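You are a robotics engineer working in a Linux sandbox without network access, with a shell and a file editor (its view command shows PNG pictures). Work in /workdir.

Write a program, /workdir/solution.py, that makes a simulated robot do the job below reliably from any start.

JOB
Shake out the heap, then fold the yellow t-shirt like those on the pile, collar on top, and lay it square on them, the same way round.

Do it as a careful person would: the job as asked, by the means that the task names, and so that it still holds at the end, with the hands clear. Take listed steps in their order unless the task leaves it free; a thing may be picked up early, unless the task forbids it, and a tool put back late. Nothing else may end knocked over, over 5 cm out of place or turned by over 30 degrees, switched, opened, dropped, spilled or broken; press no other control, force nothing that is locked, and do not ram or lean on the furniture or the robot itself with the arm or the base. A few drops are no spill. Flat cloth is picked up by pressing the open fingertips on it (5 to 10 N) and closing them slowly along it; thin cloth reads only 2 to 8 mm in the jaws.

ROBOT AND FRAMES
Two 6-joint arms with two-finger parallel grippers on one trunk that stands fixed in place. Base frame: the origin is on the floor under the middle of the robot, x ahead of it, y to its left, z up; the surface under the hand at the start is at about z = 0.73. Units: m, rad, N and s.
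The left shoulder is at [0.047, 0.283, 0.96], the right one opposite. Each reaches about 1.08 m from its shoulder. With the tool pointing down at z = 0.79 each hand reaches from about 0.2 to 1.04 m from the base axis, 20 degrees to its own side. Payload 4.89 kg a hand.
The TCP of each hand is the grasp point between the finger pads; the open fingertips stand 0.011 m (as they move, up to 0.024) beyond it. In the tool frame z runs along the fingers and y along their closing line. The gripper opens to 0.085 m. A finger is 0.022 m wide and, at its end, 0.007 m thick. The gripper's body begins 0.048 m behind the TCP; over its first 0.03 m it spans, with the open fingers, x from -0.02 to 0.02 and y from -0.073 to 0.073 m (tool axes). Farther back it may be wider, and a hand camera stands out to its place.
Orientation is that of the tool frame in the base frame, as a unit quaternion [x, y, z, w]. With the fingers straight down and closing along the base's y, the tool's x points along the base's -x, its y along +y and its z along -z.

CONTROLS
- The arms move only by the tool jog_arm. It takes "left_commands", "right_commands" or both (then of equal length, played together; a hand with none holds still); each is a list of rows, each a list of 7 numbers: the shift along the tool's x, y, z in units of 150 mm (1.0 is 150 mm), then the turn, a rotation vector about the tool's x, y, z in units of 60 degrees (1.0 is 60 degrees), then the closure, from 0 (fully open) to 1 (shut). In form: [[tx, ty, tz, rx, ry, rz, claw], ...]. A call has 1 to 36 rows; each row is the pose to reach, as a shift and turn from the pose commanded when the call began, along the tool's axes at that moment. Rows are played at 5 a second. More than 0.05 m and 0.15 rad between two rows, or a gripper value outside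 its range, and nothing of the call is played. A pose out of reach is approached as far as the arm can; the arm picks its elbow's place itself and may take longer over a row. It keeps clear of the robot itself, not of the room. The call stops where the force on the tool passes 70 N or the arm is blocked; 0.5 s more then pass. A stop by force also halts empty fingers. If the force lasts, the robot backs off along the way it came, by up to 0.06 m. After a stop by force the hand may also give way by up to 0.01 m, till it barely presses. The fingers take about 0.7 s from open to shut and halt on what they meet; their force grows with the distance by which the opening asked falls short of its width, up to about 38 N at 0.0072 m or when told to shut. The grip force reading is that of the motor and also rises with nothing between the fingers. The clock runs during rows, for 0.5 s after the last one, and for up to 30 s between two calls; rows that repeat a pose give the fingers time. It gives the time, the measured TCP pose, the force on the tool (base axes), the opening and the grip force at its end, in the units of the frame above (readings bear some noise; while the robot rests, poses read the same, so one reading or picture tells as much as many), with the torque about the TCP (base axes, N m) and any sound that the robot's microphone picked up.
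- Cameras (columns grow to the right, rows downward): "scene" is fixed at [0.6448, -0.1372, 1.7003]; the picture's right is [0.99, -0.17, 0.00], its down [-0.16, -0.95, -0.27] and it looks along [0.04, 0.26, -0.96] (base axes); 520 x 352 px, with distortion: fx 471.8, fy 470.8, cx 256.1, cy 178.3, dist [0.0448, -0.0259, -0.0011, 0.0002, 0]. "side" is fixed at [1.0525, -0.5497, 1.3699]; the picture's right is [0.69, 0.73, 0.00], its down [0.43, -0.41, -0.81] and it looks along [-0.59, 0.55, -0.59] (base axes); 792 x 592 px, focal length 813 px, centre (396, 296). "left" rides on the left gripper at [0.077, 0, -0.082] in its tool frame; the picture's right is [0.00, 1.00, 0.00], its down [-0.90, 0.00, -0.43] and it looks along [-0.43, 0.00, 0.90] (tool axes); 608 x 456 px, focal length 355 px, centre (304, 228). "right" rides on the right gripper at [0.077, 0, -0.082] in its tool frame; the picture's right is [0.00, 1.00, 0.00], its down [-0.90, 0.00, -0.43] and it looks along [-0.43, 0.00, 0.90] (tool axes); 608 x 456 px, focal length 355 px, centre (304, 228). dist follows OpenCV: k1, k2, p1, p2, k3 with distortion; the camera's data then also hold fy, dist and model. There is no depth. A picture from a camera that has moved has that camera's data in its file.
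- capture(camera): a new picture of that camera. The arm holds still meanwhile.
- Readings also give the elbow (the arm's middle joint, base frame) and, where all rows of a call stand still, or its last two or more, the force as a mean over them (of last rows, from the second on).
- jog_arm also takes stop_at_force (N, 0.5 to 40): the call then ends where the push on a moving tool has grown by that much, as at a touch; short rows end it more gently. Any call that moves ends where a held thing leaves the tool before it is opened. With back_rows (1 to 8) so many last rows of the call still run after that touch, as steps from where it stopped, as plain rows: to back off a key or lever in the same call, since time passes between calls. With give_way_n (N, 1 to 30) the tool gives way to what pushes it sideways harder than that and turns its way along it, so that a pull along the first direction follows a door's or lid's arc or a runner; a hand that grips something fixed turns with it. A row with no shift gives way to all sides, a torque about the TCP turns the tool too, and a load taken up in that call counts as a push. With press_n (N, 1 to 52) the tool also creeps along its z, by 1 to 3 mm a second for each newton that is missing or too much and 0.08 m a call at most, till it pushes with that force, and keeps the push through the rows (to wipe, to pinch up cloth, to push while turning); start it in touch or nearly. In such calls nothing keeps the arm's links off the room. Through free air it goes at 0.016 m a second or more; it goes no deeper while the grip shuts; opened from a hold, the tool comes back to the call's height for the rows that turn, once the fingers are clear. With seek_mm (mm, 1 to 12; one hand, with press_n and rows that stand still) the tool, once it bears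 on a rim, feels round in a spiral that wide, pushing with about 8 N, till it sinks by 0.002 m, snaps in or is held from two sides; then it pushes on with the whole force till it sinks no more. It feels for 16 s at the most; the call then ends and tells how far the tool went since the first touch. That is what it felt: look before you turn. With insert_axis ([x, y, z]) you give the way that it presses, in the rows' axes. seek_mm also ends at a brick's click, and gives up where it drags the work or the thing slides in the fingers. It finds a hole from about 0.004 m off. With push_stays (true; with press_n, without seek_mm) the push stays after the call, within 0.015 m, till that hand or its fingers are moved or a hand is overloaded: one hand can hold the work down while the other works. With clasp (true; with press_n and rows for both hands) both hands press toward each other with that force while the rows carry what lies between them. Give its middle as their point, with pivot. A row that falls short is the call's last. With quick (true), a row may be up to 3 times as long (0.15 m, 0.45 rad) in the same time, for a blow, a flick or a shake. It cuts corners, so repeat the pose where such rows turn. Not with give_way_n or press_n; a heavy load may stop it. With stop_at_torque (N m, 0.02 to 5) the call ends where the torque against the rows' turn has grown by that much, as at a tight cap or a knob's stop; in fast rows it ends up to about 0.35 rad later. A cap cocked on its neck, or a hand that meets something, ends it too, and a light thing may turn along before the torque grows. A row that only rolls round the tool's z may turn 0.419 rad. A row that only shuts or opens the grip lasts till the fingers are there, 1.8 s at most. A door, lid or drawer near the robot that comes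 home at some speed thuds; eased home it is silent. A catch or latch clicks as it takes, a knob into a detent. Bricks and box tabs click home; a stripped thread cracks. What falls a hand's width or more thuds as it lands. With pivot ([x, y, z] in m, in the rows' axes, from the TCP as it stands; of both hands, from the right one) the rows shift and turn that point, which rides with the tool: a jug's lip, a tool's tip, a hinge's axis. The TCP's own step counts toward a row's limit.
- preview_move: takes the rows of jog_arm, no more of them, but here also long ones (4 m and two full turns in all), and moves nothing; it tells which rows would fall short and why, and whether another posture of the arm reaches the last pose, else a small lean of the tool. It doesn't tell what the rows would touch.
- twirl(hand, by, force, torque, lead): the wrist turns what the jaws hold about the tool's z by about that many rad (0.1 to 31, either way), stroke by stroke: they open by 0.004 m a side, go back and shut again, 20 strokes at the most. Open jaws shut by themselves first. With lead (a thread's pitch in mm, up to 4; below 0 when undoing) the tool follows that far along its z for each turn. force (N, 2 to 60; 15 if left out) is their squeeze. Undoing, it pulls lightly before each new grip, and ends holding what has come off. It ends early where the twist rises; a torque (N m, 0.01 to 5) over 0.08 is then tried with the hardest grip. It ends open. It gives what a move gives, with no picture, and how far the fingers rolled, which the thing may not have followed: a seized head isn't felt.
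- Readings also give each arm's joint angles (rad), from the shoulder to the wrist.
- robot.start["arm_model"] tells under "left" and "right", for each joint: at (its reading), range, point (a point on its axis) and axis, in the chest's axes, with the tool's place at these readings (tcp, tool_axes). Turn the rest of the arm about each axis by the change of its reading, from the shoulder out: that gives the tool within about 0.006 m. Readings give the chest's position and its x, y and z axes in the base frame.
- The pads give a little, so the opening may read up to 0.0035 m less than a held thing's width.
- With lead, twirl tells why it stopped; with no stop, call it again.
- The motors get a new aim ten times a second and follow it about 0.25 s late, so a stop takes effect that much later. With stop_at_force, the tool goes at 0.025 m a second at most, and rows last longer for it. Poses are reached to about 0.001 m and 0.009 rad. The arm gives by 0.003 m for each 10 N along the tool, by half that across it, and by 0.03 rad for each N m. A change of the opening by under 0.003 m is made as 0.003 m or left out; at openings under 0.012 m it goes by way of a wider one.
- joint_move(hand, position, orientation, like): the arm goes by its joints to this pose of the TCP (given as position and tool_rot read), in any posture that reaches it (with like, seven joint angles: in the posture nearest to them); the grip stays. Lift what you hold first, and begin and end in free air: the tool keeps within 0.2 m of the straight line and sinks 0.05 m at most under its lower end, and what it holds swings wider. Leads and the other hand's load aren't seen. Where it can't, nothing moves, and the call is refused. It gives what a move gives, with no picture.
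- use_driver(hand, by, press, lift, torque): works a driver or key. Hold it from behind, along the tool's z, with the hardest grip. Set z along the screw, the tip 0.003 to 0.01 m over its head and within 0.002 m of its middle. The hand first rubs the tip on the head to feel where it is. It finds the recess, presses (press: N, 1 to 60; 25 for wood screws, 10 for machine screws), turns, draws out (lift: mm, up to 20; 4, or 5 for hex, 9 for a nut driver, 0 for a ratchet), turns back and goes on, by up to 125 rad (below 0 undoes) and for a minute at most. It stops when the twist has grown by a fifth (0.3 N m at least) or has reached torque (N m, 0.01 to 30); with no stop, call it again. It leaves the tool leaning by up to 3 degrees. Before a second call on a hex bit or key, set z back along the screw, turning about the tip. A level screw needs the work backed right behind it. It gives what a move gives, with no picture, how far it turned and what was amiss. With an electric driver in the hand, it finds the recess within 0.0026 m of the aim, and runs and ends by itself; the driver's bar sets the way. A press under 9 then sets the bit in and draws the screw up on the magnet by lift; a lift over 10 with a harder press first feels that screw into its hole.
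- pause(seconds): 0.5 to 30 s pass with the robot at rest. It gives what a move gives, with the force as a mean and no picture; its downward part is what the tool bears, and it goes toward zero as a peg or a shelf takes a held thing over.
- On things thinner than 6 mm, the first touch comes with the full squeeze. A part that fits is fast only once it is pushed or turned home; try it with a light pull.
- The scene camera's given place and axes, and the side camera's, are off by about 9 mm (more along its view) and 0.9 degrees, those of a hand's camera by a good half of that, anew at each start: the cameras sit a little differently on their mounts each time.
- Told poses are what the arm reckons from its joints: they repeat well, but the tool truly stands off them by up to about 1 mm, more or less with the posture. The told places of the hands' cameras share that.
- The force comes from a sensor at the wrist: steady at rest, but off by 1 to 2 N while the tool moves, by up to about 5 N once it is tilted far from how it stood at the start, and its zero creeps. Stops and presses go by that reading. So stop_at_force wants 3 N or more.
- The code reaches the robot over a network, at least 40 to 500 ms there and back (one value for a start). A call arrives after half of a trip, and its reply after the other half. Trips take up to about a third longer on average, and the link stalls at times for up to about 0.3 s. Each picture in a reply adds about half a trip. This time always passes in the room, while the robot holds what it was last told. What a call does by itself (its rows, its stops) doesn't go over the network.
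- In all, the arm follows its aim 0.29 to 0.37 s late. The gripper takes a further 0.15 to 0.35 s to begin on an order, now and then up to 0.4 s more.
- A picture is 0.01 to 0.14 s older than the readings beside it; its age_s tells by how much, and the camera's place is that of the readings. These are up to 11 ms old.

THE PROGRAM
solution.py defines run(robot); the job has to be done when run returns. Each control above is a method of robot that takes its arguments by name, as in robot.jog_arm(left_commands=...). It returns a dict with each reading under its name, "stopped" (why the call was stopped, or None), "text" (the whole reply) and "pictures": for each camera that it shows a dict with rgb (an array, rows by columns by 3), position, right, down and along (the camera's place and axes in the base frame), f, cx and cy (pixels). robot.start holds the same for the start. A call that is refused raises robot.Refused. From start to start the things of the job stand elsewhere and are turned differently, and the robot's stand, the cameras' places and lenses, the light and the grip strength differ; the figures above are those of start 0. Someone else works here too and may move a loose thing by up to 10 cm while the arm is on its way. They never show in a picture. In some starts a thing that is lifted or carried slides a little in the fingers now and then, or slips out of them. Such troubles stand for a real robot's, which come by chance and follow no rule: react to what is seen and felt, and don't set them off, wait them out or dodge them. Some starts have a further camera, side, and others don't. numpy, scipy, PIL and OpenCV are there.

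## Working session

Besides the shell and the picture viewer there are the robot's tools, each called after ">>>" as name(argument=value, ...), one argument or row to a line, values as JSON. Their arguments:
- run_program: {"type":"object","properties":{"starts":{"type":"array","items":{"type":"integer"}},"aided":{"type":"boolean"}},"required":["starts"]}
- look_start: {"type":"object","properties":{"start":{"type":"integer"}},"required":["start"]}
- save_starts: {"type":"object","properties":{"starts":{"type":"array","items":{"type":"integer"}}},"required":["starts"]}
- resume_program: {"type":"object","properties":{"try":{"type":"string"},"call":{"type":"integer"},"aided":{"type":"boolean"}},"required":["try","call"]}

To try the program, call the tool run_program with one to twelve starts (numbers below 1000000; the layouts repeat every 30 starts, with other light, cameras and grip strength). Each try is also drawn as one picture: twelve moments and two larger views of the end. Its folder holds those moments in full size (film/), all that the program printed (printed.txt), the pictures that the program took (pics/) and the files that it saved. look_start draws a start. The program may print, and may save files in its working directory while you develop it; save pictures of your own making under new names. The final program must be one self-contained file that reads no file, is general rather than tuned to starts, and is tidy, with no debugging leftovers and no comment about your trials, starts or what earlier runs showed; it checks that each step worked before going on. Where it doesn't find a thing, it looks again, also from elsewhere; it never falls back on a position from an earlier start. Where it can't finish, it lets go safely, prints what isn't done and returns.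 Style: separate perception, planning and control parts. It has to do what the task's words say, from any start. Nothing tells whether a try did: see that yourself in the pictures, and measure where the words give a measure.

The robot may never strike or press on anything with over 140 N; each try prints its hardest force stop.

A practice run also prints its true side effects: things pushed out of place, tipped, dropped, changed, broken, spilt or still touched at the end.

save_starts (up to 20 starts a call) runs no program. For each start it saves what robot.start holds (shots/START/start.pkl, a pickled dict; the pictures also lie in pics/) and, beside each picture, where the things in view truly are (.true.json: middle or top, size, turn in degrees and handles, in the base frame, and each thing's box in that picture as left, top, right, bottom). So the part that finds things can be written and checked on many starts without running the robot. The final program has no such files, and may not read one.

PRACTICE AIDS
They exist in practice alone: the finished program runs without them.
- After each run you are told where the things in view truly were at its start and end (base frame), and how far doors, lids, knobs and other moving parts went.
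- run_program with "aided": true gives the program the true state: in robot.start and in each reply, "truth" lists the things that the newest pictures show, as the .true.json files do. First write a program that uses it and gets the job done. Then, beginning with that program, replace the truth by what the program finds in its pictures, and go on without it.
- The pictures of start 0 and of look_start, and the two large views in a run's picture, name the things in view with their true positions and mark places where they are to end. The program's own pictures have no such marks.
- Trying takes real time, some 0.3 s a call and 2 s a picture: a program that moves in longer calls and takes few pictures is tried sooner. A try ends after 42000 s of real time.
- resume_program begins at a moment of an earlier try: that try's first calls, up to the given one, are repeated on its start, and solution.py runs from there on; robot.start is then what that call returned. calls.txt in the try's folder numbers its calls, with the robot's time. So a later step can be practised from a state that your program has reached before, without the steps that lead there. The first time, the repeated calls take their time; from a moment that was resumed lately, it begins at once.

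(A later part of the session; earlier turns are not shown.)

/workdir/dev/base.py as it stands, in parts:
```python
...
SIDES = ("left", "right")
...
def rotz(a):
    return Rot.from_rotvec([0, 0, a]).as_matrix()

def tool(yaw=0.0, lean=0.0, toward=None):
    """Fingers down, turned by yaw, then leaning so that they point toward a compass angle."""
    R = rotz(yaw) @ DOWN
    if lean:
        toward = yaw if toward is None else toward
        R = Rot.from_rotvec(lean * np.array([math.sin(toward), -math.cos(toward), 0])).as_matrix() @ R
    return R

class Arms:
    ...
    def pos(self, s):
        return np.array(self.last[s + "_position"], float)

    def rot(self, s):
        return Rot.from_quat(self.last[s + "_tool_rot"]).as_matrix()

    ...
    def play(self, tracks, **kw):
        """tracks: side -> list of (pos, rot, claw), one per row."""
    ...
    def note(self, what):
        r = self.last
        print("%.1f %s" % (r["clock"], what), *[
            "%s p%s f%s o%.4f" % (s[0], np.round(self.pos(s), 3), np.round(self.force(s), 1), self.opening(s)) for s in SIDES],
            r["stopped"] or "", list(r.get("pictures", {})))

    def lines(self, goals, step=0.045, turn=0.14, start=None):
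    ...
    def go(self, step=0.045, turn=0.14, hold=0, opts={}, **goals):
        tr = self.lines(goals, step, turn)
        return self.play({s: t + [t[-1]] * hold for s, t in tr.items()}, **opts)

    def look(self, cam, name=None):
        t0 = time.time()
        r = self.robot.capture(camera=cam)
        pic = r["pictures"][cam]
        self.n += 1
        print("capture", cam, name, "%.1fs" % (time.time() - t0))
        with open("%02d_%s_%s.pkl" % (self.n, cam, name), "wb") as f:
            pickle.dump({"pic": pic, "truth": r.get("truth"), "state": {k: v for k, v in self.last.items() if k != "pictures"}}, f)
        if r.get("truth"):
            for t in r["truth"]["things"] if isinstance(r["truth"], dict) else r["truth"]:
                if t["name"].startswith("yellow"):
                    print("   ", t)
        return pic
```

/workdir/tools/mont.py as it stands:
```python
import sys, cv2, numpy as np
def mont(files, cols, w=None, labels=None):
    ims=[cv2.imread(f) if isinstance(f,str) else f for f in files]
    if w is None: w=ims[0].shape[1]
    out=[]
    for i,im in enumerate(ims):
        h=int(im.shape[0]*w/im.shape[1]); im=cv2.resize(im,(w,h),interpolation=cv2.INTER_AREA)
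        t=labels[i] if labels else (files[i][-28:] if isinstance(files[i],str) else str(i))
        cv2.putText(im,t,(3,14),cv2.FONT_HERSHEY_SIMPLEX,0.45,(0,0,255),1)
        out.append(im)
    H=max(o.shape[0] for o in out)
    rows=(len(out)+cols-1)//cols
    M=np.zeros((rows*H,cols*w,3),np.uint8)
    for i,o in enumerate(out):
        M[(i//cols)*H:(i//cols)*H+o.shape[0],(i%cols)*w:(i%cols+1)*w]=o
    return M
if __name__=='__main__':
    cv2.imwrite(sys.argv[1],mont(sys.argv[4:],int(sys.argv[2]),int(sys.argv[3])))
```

View /workdir/runs/004_start0/film.png

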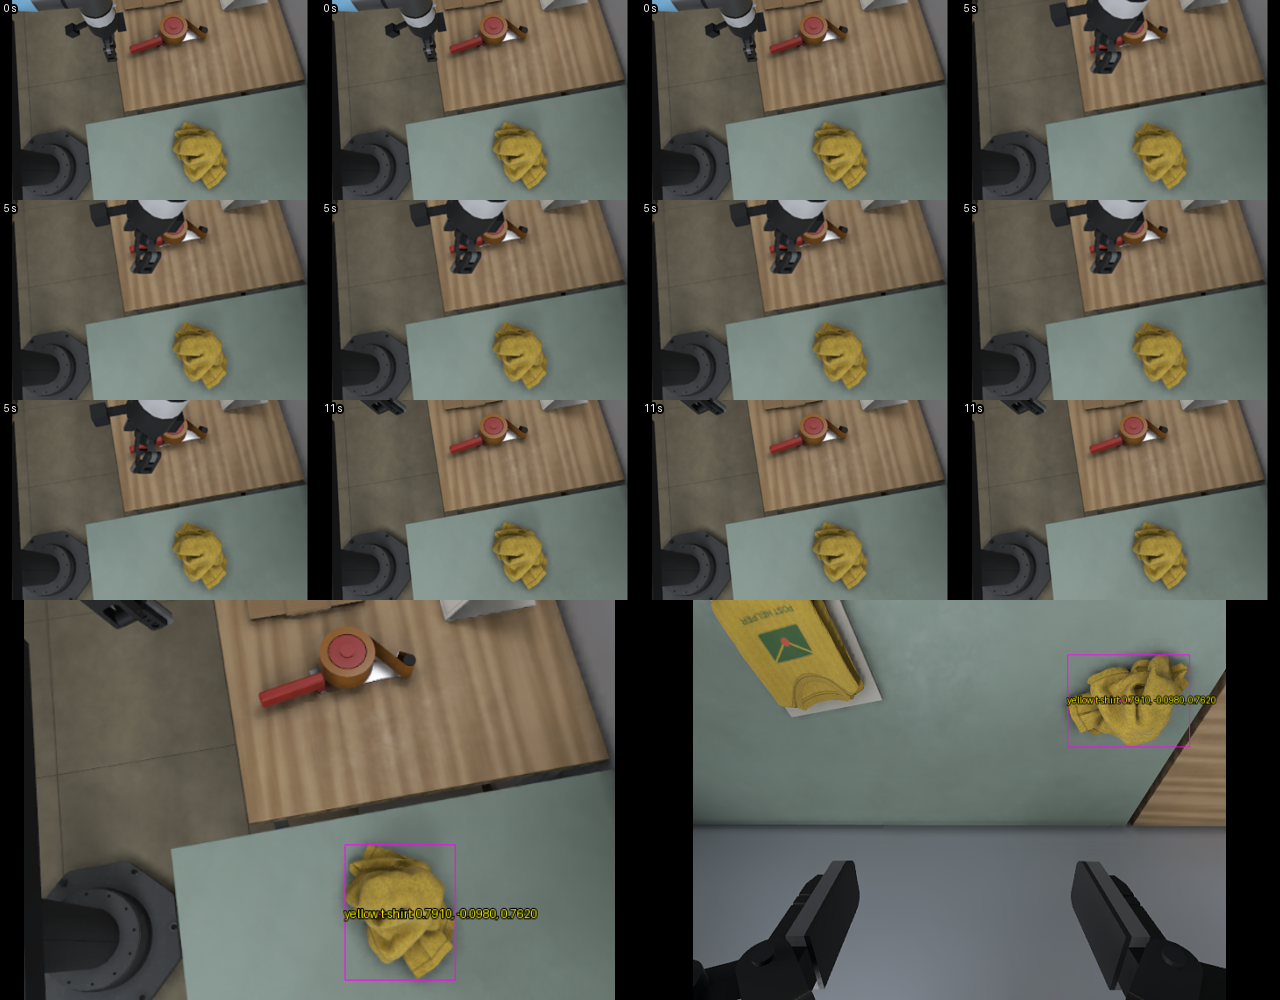

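View /workdir/tmp/a.png

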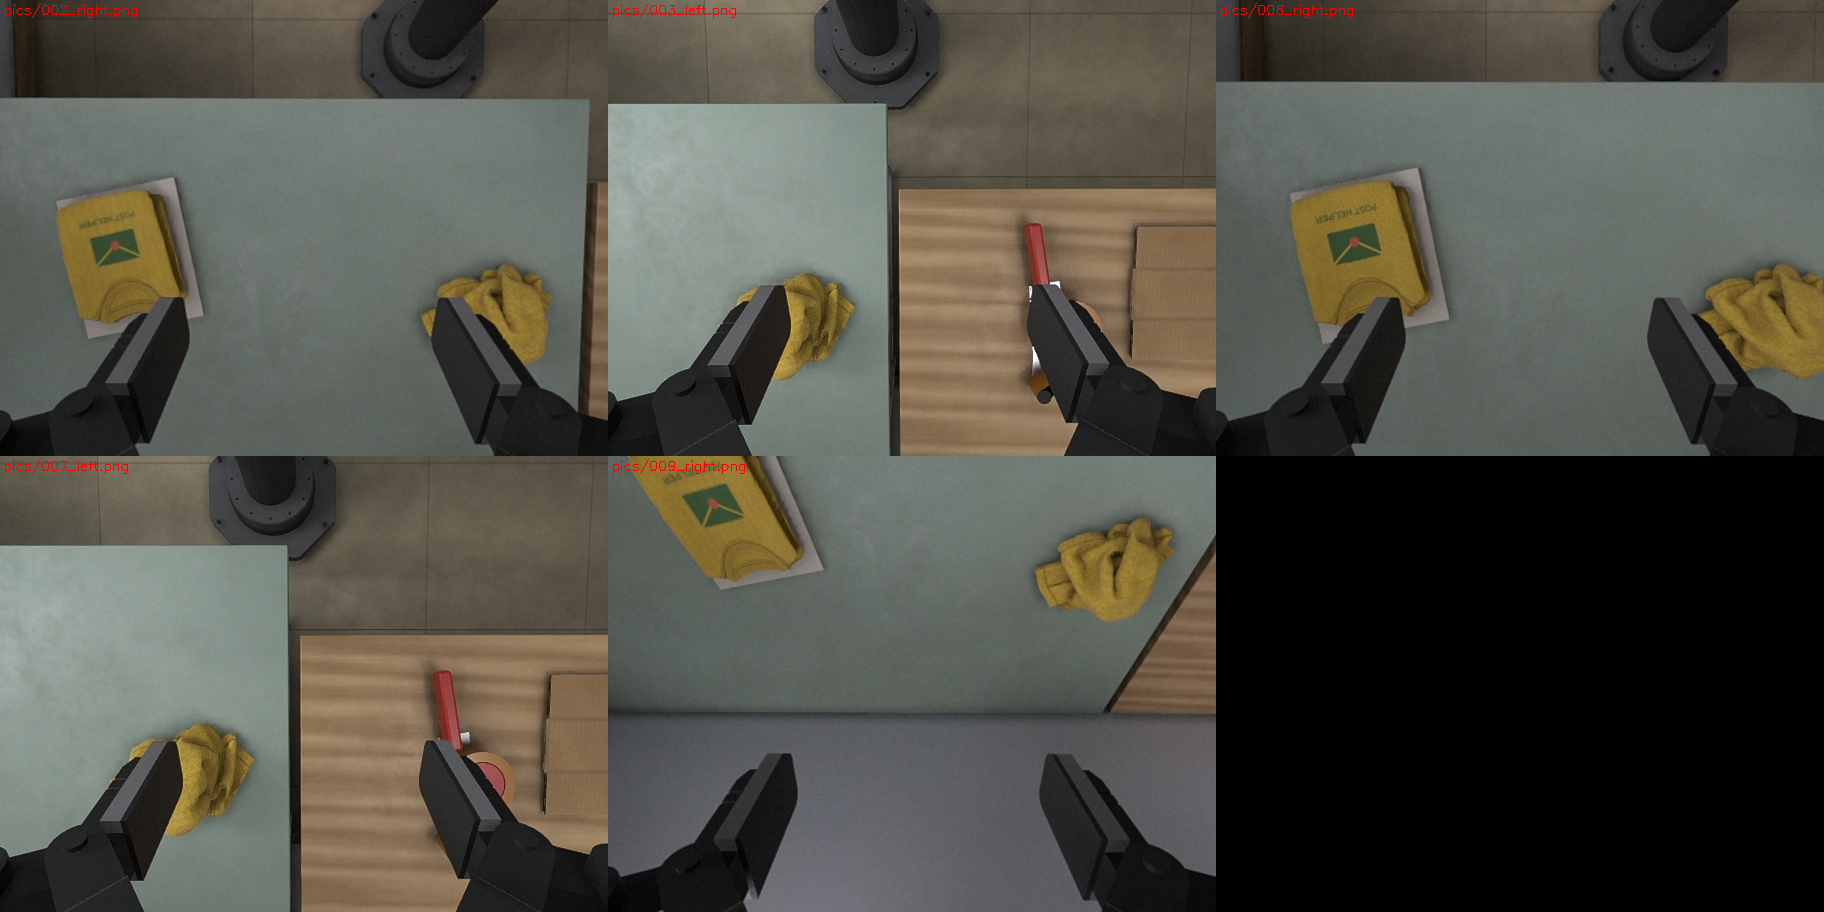

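```bash
cd /workdir; cat > dev/vis.py <<'E'

def project(pic, pts):
    d = np.asarray(pts, float) - pic["position"]
    z = d @ pic["along"]
    z = np.where(z > 1e-3, z, np.nan)
    x, y = d @ pic["right"] / z, d @ pic["down"] / z
    if "dist" in pic:
        k1, k2, p1, p2, k3 = pic["dist"]
        r2 = x * x + y * y
        g = np.where(r2 < 1.5, 1 + r2 * (k1 + r2 * (k2 + r2 * k3)), np.nan)
        x, y = x * g + 2 * p1 * x * y + p2 * (r2 + 2 * x * x), y * g + p1 * (r2 + 2 * y * y) + 2 * p2 * x * y
    return np.stack([pic["cx"] + pic["f"] * x, pic["cy"] + pic.get("fy", pic["f"]) * y], -1)

def ray(pic, uv):
    uv = np.asarray(uv, float)
    x, y = (uv[..., 0] - pic["cx"]) / pic["f"], (uv[..., 1] - pic["cy"]) / pic.get("fy", pic["f"])
    if "dist" in pic:
        n = cv2.undistortPoints(np.stack([x, y], -1).reshape(-1, 1, 2), np.eye(3), np.array(pic["dist"], float)).reshape(uv.shape)
        x, y = n[..., 0], n[..., 1]
    return x[..., None] * pic["right"] + y[..., None] * pic["down"] + pic["along"]

def on_plane(pic, uv, z):
    d = ray(pic, uv)
    return pic["position"] + d * ((z - pic["position"][2]) / d[..., 2])[..., None]

def ortho(pic, z=0.73, x=(0.2, 1.2), y=(-1.0, 0.5), res=0.002, img=None):
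    X, Y = np.meshgrid(np.arange(x[1], x[0], -res), np.arange(y[1], y[0], -res), indexing="ij")
    uv = np.nan_to_num(project(pic, np.stack([X, Y, np.full_like(X, z)], -1)), nan=-9).astype(np.float32)
    return cv2.remap(pic["rgb"] if img is None else img, uv[..., 0], uv[..., 1], cv2.INTER_LINEAR)
E
cat > tools/lib.py <<'E'
import sys, json, glob, pickle, os
exec(open('/workdir/dev/base.py').read()); exec(open('/workdir/dev/vis.py').read())
sys.path.insert(0,'/workdir/tools')
from mont import mont
def loadpic(f):
    p=json.load(open(f.replace('.png','.json')))
    for k in ('position','right','down','along','dist'):
        if k in p: p[k]=np.array(p[k],float)
    p['rgb']=cv2.imread(f)[...,::-1].copy()
    return p
def grid(im,x,y,res,step=0.1):
    im=np.ascontiguousarray(im)
    for v in np.arange(np.ceil(x[0]/step)*step,x[1],step):
        r=int(round((x[1]-v)/res)); cv2.line(im,(0,r),(8,r),(255,255,255),1); cv2.putText(im,'%.2f'%v,(10,r+4),0,0.35,(255,255,255),1)
        for w in np.arange(np.ceil(y[0]/step)*step,y[1],step):
            c=int(round((y[1]-w)/res)); cv2.drawMarker(im,(c,r),(255,255,255),cv2.MARKER_CROSS,3,1)
    for w in np.arange(np.ceil(y[0]/step)*step,y[1],step):
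        c=int(round((y[1]-w)/res)); cv2.putText(im,'%.2f'%w,(c-14,im.shape[0]-4),0,0.35,(255,255,255),1)
    return im
def save(f,im): cv2.imwrite(f,np.ascontiguousarray(im[...,::-1]))
E
python3 - <<'E'
exec(open('/workdir/tools/lib.py').read())
x=(0.15,1.25);y=(-1.1,0.6)
ims=[ortho(loadpic(f'runs/004_start0/pics/{n}.png'),x=x,y=y) for n in ('002_right','009_right')]
pile=ortho(loadpic('runs/004_start0/pics/006_right.png'),z=0.78,x=(0.45,0.85),y=(-0.9,-0.5),res=0.0007273)
o=np.where(ims[0].sum(2,keepdims=True)>0,ims[0],ims[1])
save('tmp/a.png',np.hstack([grid(o,x,y,0.002),grid(pile,(0.45,0.85),(-0.9,-0.5),0.0007273,0.05)[:550]]))
E
```

```text
(no output)
```

View /workdir/tmp/a.png

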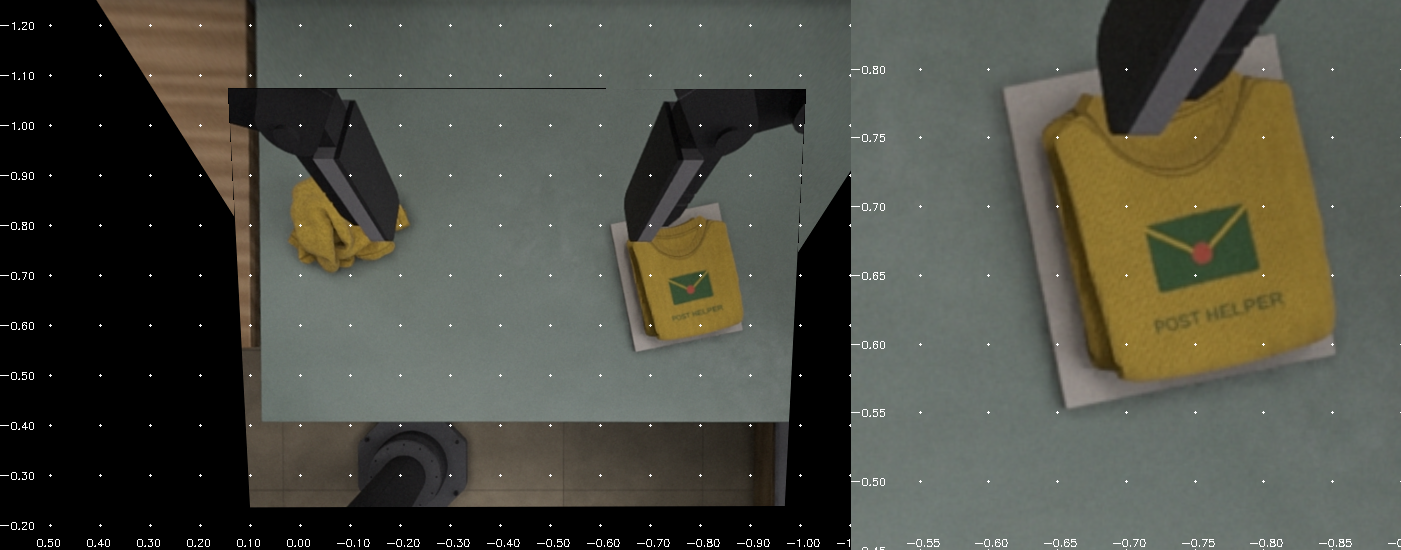

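```bash
cd /workdir; python3 - <<'E'
s=open('dev/base.py').read()
s=s.replace('''                    print("   ", t)''','''                    print("   own", t["own_corners"], "neck", t["neck"], "open", t["lies_open"], "top", t["top_z"], {k: v for k, v in t.items() if k not in ("name", "centre", "corners", "top_z", "own_corners", "lies_open", "neck", "box")})''')
s=s.replace('''r["stopped"] or "", list(r.get("pictures", {})))''','''r["stopped"] or "", *[l for l in r["text"].split("\\n") if not l.startswith(("left_", "right_", "clock", "chest", "left joints", "right joints"))])''')
s+='''
def shirt(r):
    return [t for t in r["truth"] if t["name"].startswith("yellow")][0]
'''
open('dev/base.py','w').write(s)
E
cat > dev/e1.py <<'E'

def run(robot):
    a = Arms(robot)
    a.go(right=([0.78, -0.12, 0.97], tool(0, 0)), left=([0.5, 0.35, 1.10], tool(0, 0)))
    a.look("right", "heap")
    a.go(right=([0.83, -0.16, 0.83], tool(0, 0)))
    a.look("right", "heap")
    a.go(right=([0.845, -0.165, 0.78], tool(0, 0), 0.5))
    a.go(right=([0.845, -0.165, 0.735], tool(0, 0)), opts=dict(stop_at_force=6))
    p, R = a.pos("right"), a.rot("right")
    a.play({"right": [(p, R, c) for c in np.linspace(0.55, 1, 8)] + [(p, R, 1.0)] * 2}, press_n=7)
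    a.look("right", "pinch")
    a.go(right=([0.8, -0.2, 1.0], tool(0, 0.3)))
    a.look("side", "lift")
    a.go(right=([0.7, -0.2, 1.38], tool(0, 0.9)), left=([0.5, 0.3, 1.05], tool(-1.2, 1.1)), hold=4)
    a.look("side", "lift"); a.look("left", "lift"); a.look("scene", "lift")
E
cat dev/base.py dev/e1.py > solution.py
```

```text
(no output)
```

>>> run_program(
  starts=[0],
  aided=true,
)

```text
start 0: the program ran to its end; ended at 31 s after 14 calls; force stops 0; side effects: shirt is still touched; picture: runs/005_start0/film.png
truly, at the start (base frame, m): yellow t-shirt middle [0.791, -0.098, 0.762], its own corners (two of the hem, then the upper outer ends) [[0.716, -0.073, 0.731], [0.786, -0.092, 0.731], [0.801, -0.208, 0.731], [0.769, -0.006, 0.731]], the middle of its top edge [0.861, -0.15, 0.735], 20% lying open; red tape gun middle [0.756, 0.374, 0.759], turned 10.0 degrees
truly, at the end (base frame, m): yellow t-shirt middle [0.715, -0.198, 1.228], its own corners (two of the hem, then the upper outer ends) [[0.679, -0.217, 1.141], [0.723, -0.214, 1.188], [0.762, -0.24, 1.307], [0.654, -0.176, 1.03]], the middle of its top edge [0.742, -0.237, 1.119], 12% lying open; red tape gun middle [0.756, 0.374, 0.759], turned 10.0 degrees
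3.3 jog 7 rows 6.9s l p[0.5  0.35 1.1 ] f[-0.3 -0.6 -1. ] o0.0853 r p[ 0.779 -0.121  0.97 ] f[ 0.4 -0.9  0.2] o0.0853 
capture right heap 1.5s
   own [[0.716, -0.073, 0.731], [0.786, -0.092, 0.731], [0.801, -0.208, 0.731], [0.769, -0.006, 0.731]] neck [0.861, -0.15, 0.735] open 0.2 top 0.841 {}
6.7 jog 4 rows 24.2s l p[0.5  0.35 1.1 ] f[-0.7  0.1 -0.4] o0.0853 r p[ 0.831 -0.159  0.83 ] f[-0.2  0.1  0.1] o0.0853 
capture right heap 10.6s
   own [[0.716, -0.073, 0.731], [0.786, -0.092, 0.731], [0.801, -0.208, 0.731], [0.769, -0.006, 0.731]] neck [0.861, -0.15, 0.735] open 0.2 top 0.837 {}
9.6 jog 2 rows 47.3s l p[0.5  0.35 1.1 ] f[-1.   0.4 -0.8] o0.0853 r p[ 0.845 -0.165  0.78 ] f[ 0.2 -0.1  1.6] o0.0424 
11.7 jog 1 rows 54.5s l p[0.5  0.35 1.1 ] f[-1.1  0.3 -0.7] o0.0853 r p[ 0.846 -0.165  0.769] f[0.1 0.3 2.9] o0.0424 stopped in row 1 (right hand): the force on the tool changed by as much as was asked; the commanded pose now lies on the row's line, as far along as the tool got stopped in row 1 (right hand): the force on the tool changed by as much as was asked; the commanded pose now lies on the row's line, as far along as the tool got
20.7 jog 10 rows 269.5s l p[0.5  0.35 1.1 ] f[-0.8  0.3 -0.6] o0.0853 r p[ 0.845 -0.164  0.764] f[1.  0.2 7. ] o0.0044 
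capture right pinch 14.5s
   own [[0.715, -0.075, 0.732], [0.789, -0.097, 0.731], [0.803, -0.209, 0.731], [0.769, -0.006, 0.731]] neck [0.861, -0.158, 0.732] open 0.2 top 0.807 {}
23.6 jog 6 rows 67.2s l p[0.5  0.35 1.1 ] f[-0.5  0.6 -1. ] o0.0853 r p[ 0.799 -0.2    0.996] f[-0.2  0.6 -1.1] o0.0039 
capture side lift 9.1s
   own [[0.741, -0.208, 0.761], [0.795, -0.22, 0.804], [0.839, -0.241, 0.913], [0.759, -0.026, 0.732]] neck [0.826, -0.228, 0.739] open 0.2 top 0.982 {}
28.6 jog 16 rows 92.2s l p[0.5  0.3  1.05] f[ 0.8 -1.3 -0.1] o0.0853 r p[ 0.7  -0.2   1.38] f[ 0.   2.5 -1.1] o0.0039 
capture side lift 10.5s
   own [[0.679, -0.217, 1.141], [0.723, -0.214, 1.188], [0.762, -0.24, 1.307], [0.655, -0.175, 1.03]] neck [0.741, -0.237, 1.119] open 0.12 top 1.376 {}
capture left lift 11.4s
   own [[0.679, -0.217, 1.141], [0.723, -0.214, 1.188], [0.762, -0.24, 1.307], [0.655, -0.176, 1.03]] neck [0.742, -0.237, 1.119] open 0.12 top 1.376 {}
capture scene lift 15.0s
   own [[0.678, -0.219, 1.141], [0.722, -0.215, 1.188], [0.762, -0.24, 1.307], [0.65, -0.18, 1.03]] neck [0.741, -0.238, 1.119] open 0.12 top 1.376 {}
```

```bash
cd /workdir; cd runs/005_start0; ls pics/*.png; python3 ../../tools/mont.py ../../tmp/a.png 3 608 $(ls pics/*.png | grep -v 000_)
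```

```text
pics/000_left.png
pics/000_right.png
pics/000_scene.png
pics/000_side.png
pics/002_right.png
pics/005_right.png
pics/010_right.png
pics/012_side.png
pics/015_side.png
pics/016_left.png
pics/017_scene.png
```

View /workdir/tmp/a.png

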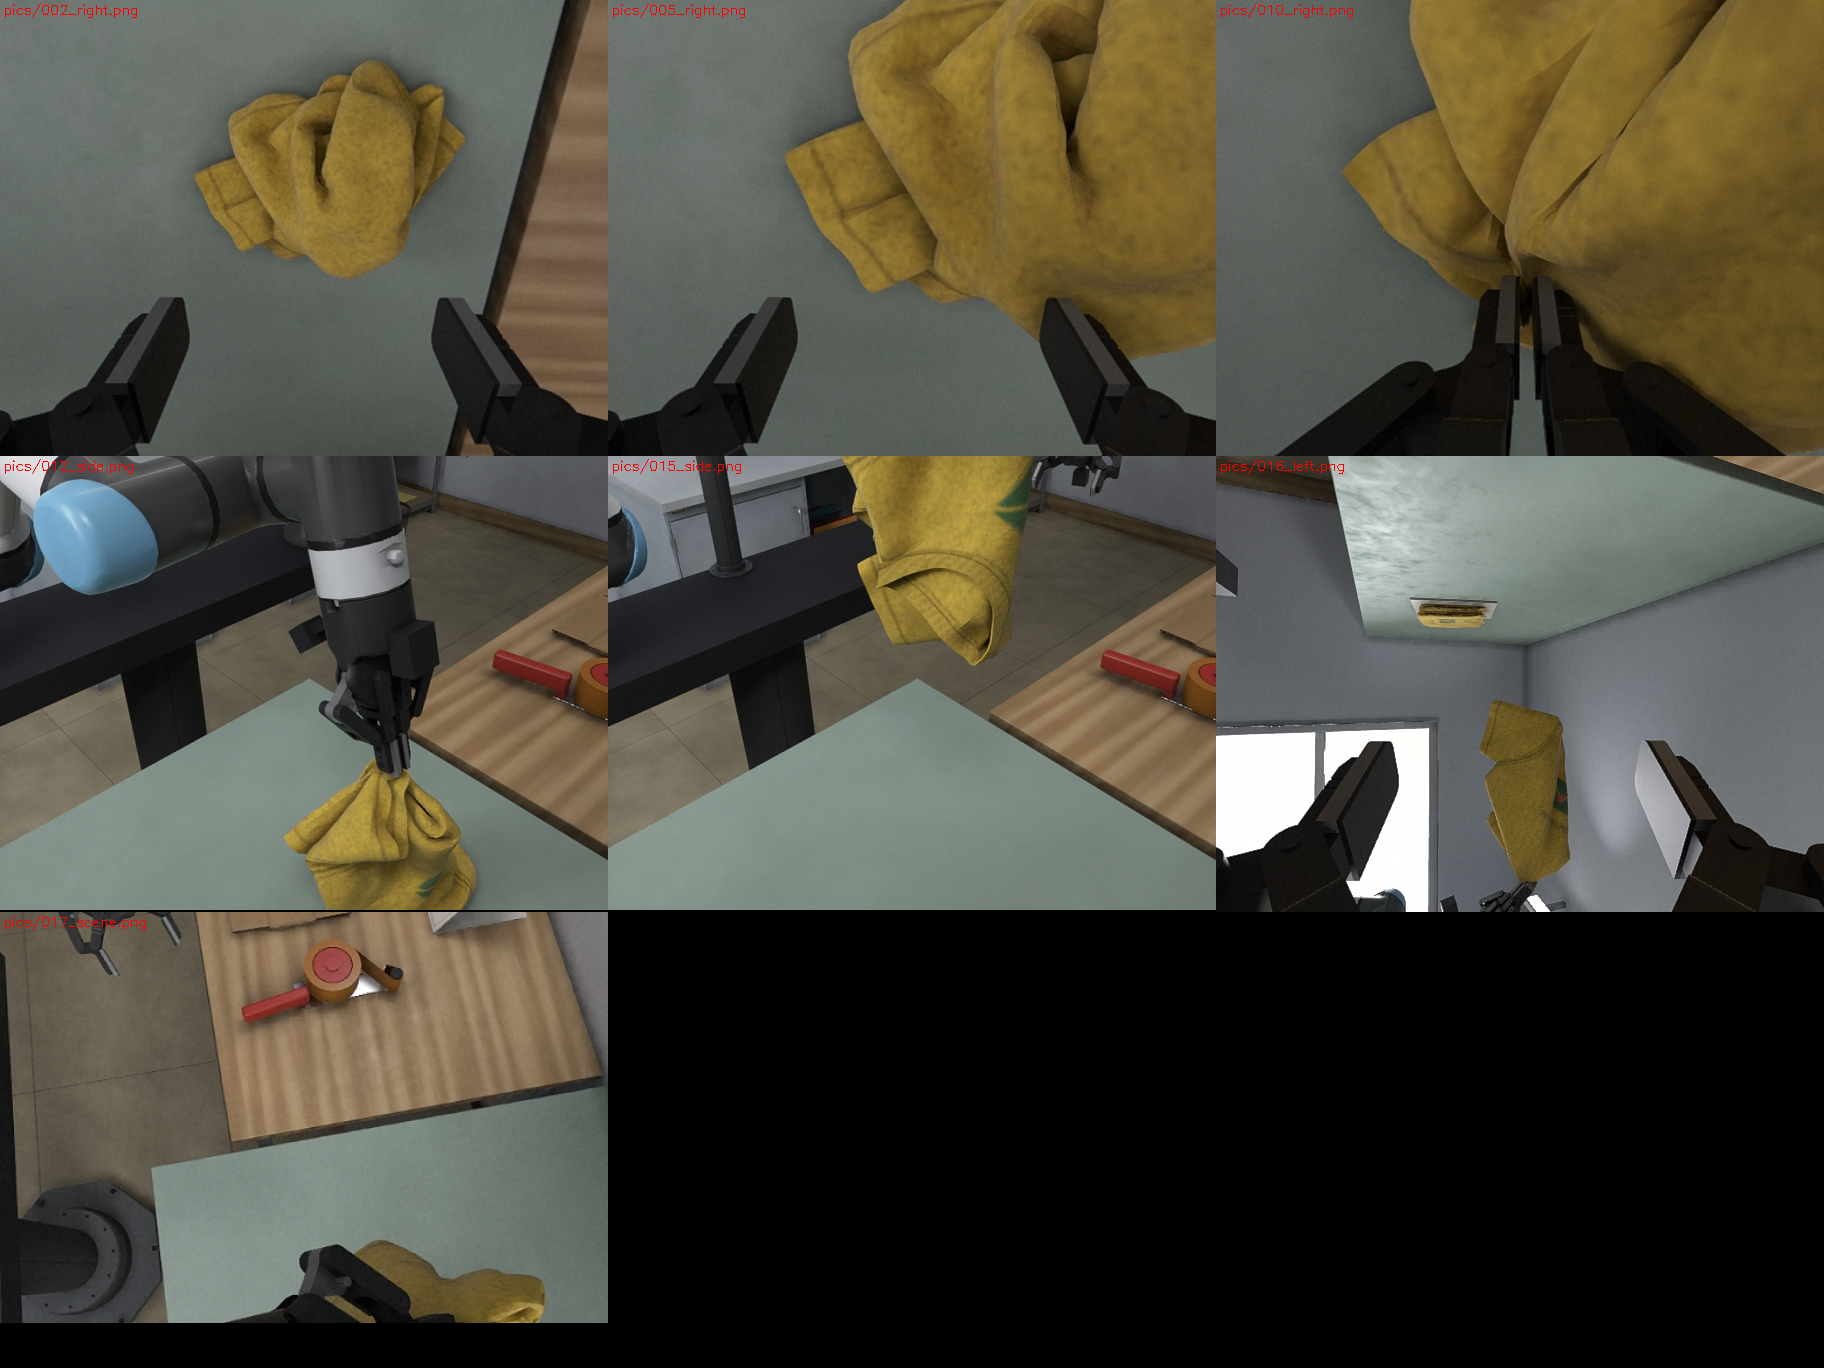

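```bash
cd /workdir; which gcc g++ cc clang tcc rustc go as ld; python3 -m pip list 2>/dev/null; lscpu | head -20; python3 - <<'E'
exec(open('/workdir/tools/lib.py').read())
ims=[]
def crop(p,t,s=0.17):
    c=project(p,np.array(t['centre'])); d=np.linalg.norm(np.array(t['centre'])-p['position']); r=s*p['f']/d
    k=300/r
    M=np.array([[k,0,300-k*c[0]],[0,k,250-k*c[1]]])
    im=cv2.warpAffine(p['rgb'],M,(600,500),flags=cv2.INTER_CUBIC)
    for n,q in zip(['h0','h1','s2','s3','n'],t['own_corners']+[t['neck']]):
        u=project(p,np.array(q))*k+M[:,2]; cv2.circle(im,tuple(int(v) for v in u),3,(255,0,0),-1); cv2.putText(im,n,(int(u[0])+4,int(u[1])),0,0.5,(255,0,0),1)
    return im
t0=json.load(open('shots/0/pics/000_left.true.json'))['things'][0]
ims.append(crop(loadpic('runs/005_start0/pics/002_right.png'),t0))
for i,c in ((9,'side'),(4,'side'),(3,'side'),(19,'side'),(24,'left')):
    t=[t for t in json.load(open(f'shots/{i}/pics/000_{c}.true.json'))['things'] if t['name'].startswith('yellow')][0]
    ims.append(crop(loadpic(f'shots/{i}/pics/000_{c}.png'),t))
save('tmp/a.png',np.vstack([np.hstack(ims[:3]),np.hstack(ims[3:])]))
E
```

```text
which: no gcc in (/usr/local/sbin:/usr/local/bin:/usr/sbin:/usr/bin:/sbin:/bin)
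which: no g++ in (/usr/local/sbin:/usr/local/bin:/usr/sbin:/usr/bin:/sbin:/bin)
which: no cc in (/usr/local/sbin:/usr/local/bin:/usr/sbin:/usr/bin:/sbin:/bin)
which: no clang in (/usr/local/sbin:/usr/local/bin:/usr/sbin:/usr/bin:/sbin:/bin)
which: no tcc in (/usr/local/sbin:/usr/local/bin:/usr/sbin:/usr/bin:/sbin:/bin)
which: no rustc in (/usr/local/sbin:/usr/local/bin:/usr/sbin:/usr/bin:/sbin:/bin)
which: no go in (/usr/local/sbin:/usr/local/bin:/usr/sbin:/usr/bin:/sbin:/bin)
which: no as in (/usr/local/sbin:/usr/local/bin:/usr/sbin:/usr/bin:/sbin:/bin)
which: no ld in (/usr/local/sbin:/usr/local/bin:/usr/sbin:/usr/bin:/sbin:/bin)
bash: lscpu: command not found
```

View /workdir/tmp/a.png

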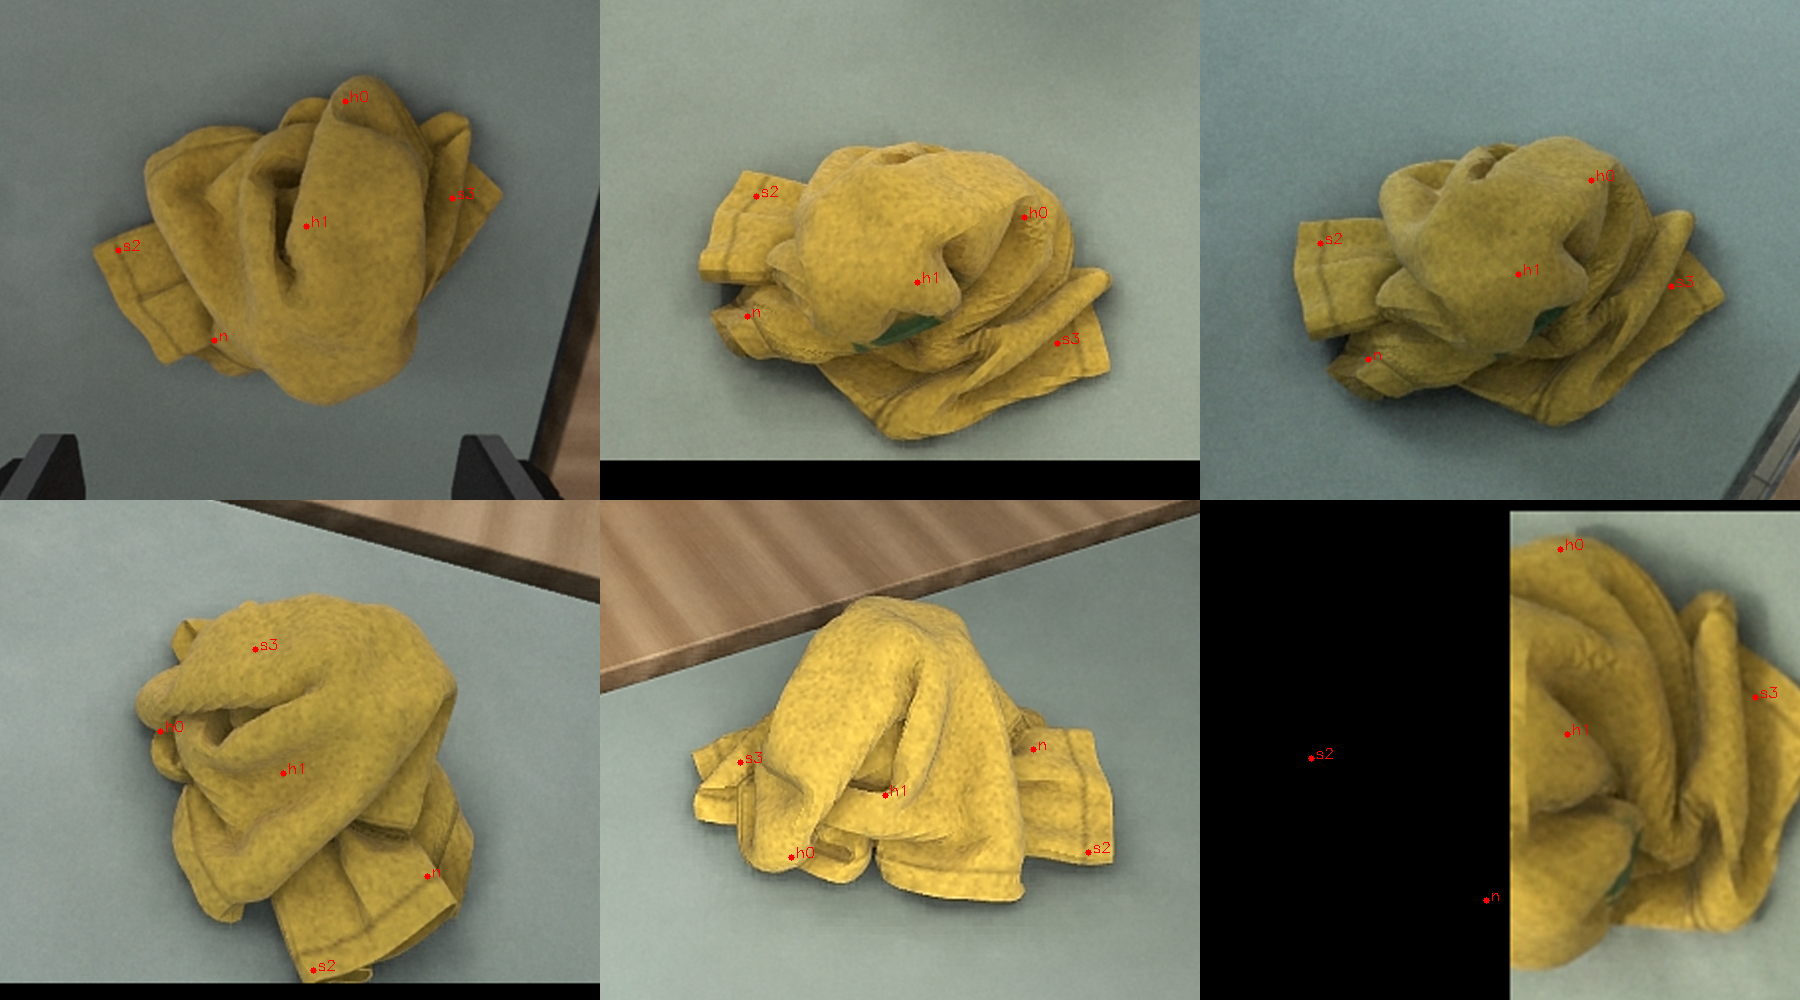

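```bash
cd /workdir; cat >> dev/base.py <<'E'

BASES = {"left": np.array([0.06, 0.42]), "right": np.array([0.06, -0.42])}

def arm_span(side, p, R):
    """Distance from the shoulder to the wrist for this tool pose (0.817 with the arm straight)."""
    z = R[:, 2]
    w = np.asarray(p, float) - 0.242 * z - [*BASES[side], 0.96]
    r = math.hypot(w[0], w[1])
    if r < 0.14:
        return 0.0
    head = math.atan2(w[1], w[0]) + (1 if side == "left" else -1) * math.asin(0.134 / r)
    f, n = np.array([math.cos(head), math.sin(head), 0]), np.array([-math.sin(head), math.cos(head), 0])
    a5 = np.cross(z, n)
    w = w - 0.1 * a5 / max(np.linalg.norm(a5), 1e-6)
    return math.hypot(w @ f, w[2])

def tip(opening):
    return 0.024 - 0.057 * (1 - math.sqrt(1 - ((opening / 2 - 0.006) / 0.057) ** 2))

def claw_for(opening):
    return 1 - opening / 0.085

def V(*a):
    return np.array(a, float)
E
cat > dev/e2.py <<'E'

def run(robot):
    a = Arms(robot)
    t = shirt(robot.start)
    gun = [x for x in robot.start["truth"] if "tape" in x["name"]][0]["centre"]
    x0, y0 = gun[0] - 0.35, gun[1] - 0.30
    s2, s3 = V(*t["own_corners"][2]), V(*t["own_corners"][3])
    th = math.atan2(*(s3 - s2)[1::-1]) - math.atan2(0.202, -0.032)
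    Z = rotz(th)
    var = int(round(robot.start["left_position"][0] * 1e4)) 
    wide = var in (5497, 6817)
    print("th", th, "wide", wide)
    g = {"right": s2 + Z @ (V(0.022, 0.014, 0) if wide else V(0.0, 0.003, 0)), "left": s3 + Z @ V(0.0, 0.004, 0)}
    yaw = {"right": th + math.radians(90 + 28), "left": th + math.radians(-90 + 35)}
    op = {"right": 0.075 if wide else 0.045, "left": 0.07 if wide else 0.05}
    lean = 0.25
    R = {s: tool(yaw[s], lean) for s in SIDES}
    def at(s, o, h):
        p = g[s].copy(); p[2] = 0.73 + h + 0.011 * math.sin(lean)
        return p - R[s][:, 2] * tip(o)
    a.go(**{s: (at(s, op[s], 0.16), R[s], claw_for(op[s])) for s in SIDES})
    a.look("right", "pre"); a.look("left", "pre")
    tr = {s: [(at(s, op[s], h), R[s], claw_for(op[s])) for h in (0.115, 0.07, 0.03, 0.012, 0.004, 0.0, -0.0005)] for s in SIDES}
    a.play(tr)
    tr = {s: [(at(s, op[s] * k, -0.0005) + V(0.0006 * (i % 2), 0, 0), R[s], claw_for(op[s] * k)) for i, k in enumerate((0.8, 0.6, 0.4, 0.2, 0, 0, 0))] for s in SIDES}
    a.play(tr)
    a.look("left", "pinch")
    yc = y0 - 0.31
    xh = x0 + 0.45
    R2 = {"right": tool(math.pi / 2, 0.8), "left": tool(-math.pi / 2, 0.8)}
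    sg = {"left": 1, "right": -1}
    mid = (g["left"] + g["right"]) / 2
    t1 = a.lines({s: (V(mid[0], mid[1] - 0.05 + sg[s] * 0.17, 0.95), tool(-sg[s] * math.pi / 2, 0.5), 1.0) for s in SIDES})
    t2 = a.lines({s: (V(xh, yc + sg[s] * 0.21, 1.28), R2[s], 1.0) for s in SIDES}, start={s: t1[s][-1] for s in SIDES})
    a.play({s: t1[s] + t2[s] for s in SIDES})
    a.look("side", "up")
    a.go(**{s: (V(xh, yc + sg[s] * 0.30, 1.28),) for s in SIDES}, opts=dict(stop_at_force=3.5))
    a.look("side", "taut"); a.look("scene", "taut"); a.look("right", "taut")
    half = (a.pos("left")[1] - a.pos("right")[1]) / 2 - 0.008
    print("half", half)
    P = lambda x, z, l=0.8: {s: (V(x, yc + sg[s] * half, z), tool(-sg[s] * math.pi / 2, l), 1.0) for s in SIDES}
    seq = [P(xh, 1.28), P(xh, 1.2), P(xh, 1.31), P(xh, 1.2), P(xh, 1.31), P(xh, 1.28), P(xh, 1.28)]
    a.play({s: [q[s] for q in seq] for s in SIDES}, quick=True)
    a.look("side", "shaken")
    seq = []
    for k in np.linspace(0, 1, 4)[1:]:
        seq.append(P(xh + 0.06 * k, 1.28 - 0.11 * k))
    for k in np.linspace(0, 1, 16)[1:]:
        seq.append(P(xh + 0.06 - 0.43 * k, 1.17 - 0.405 * k))
    a.play({s: [q[s] for q in seq] for s in SIDES})
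    a.look("side", "laid")
    seq = [{s: (seq[-1][s][0] + V(0, sg[s] * dy, dz), seq[-1][s][1], 0.55) for s in SIDES} for dy, dz in ((0, 0), (0.02, 0.02), (0.04, 0.05), (0.06, 0.09), (0.08, 0.13))]
    tr = {s: [q[s] for q in seq] for s in SIDES}
    t2 = a.lines({"right": (V(x0 + 0.27, yc, 1.25), tool(0, -0.1), 0.0), "left": (V(x0 + 0.1, y0 + 0.2, 1.05), None, 0.0)}, start={s: tr[s][-1] for s in SIDES})
    a.play({s: tr[s] + t2[s] for s in SIDES})
    a.look("right", "flat")
E
cat dev/base.py dev/e2.py > solution.py
```

```text
(no output)
```

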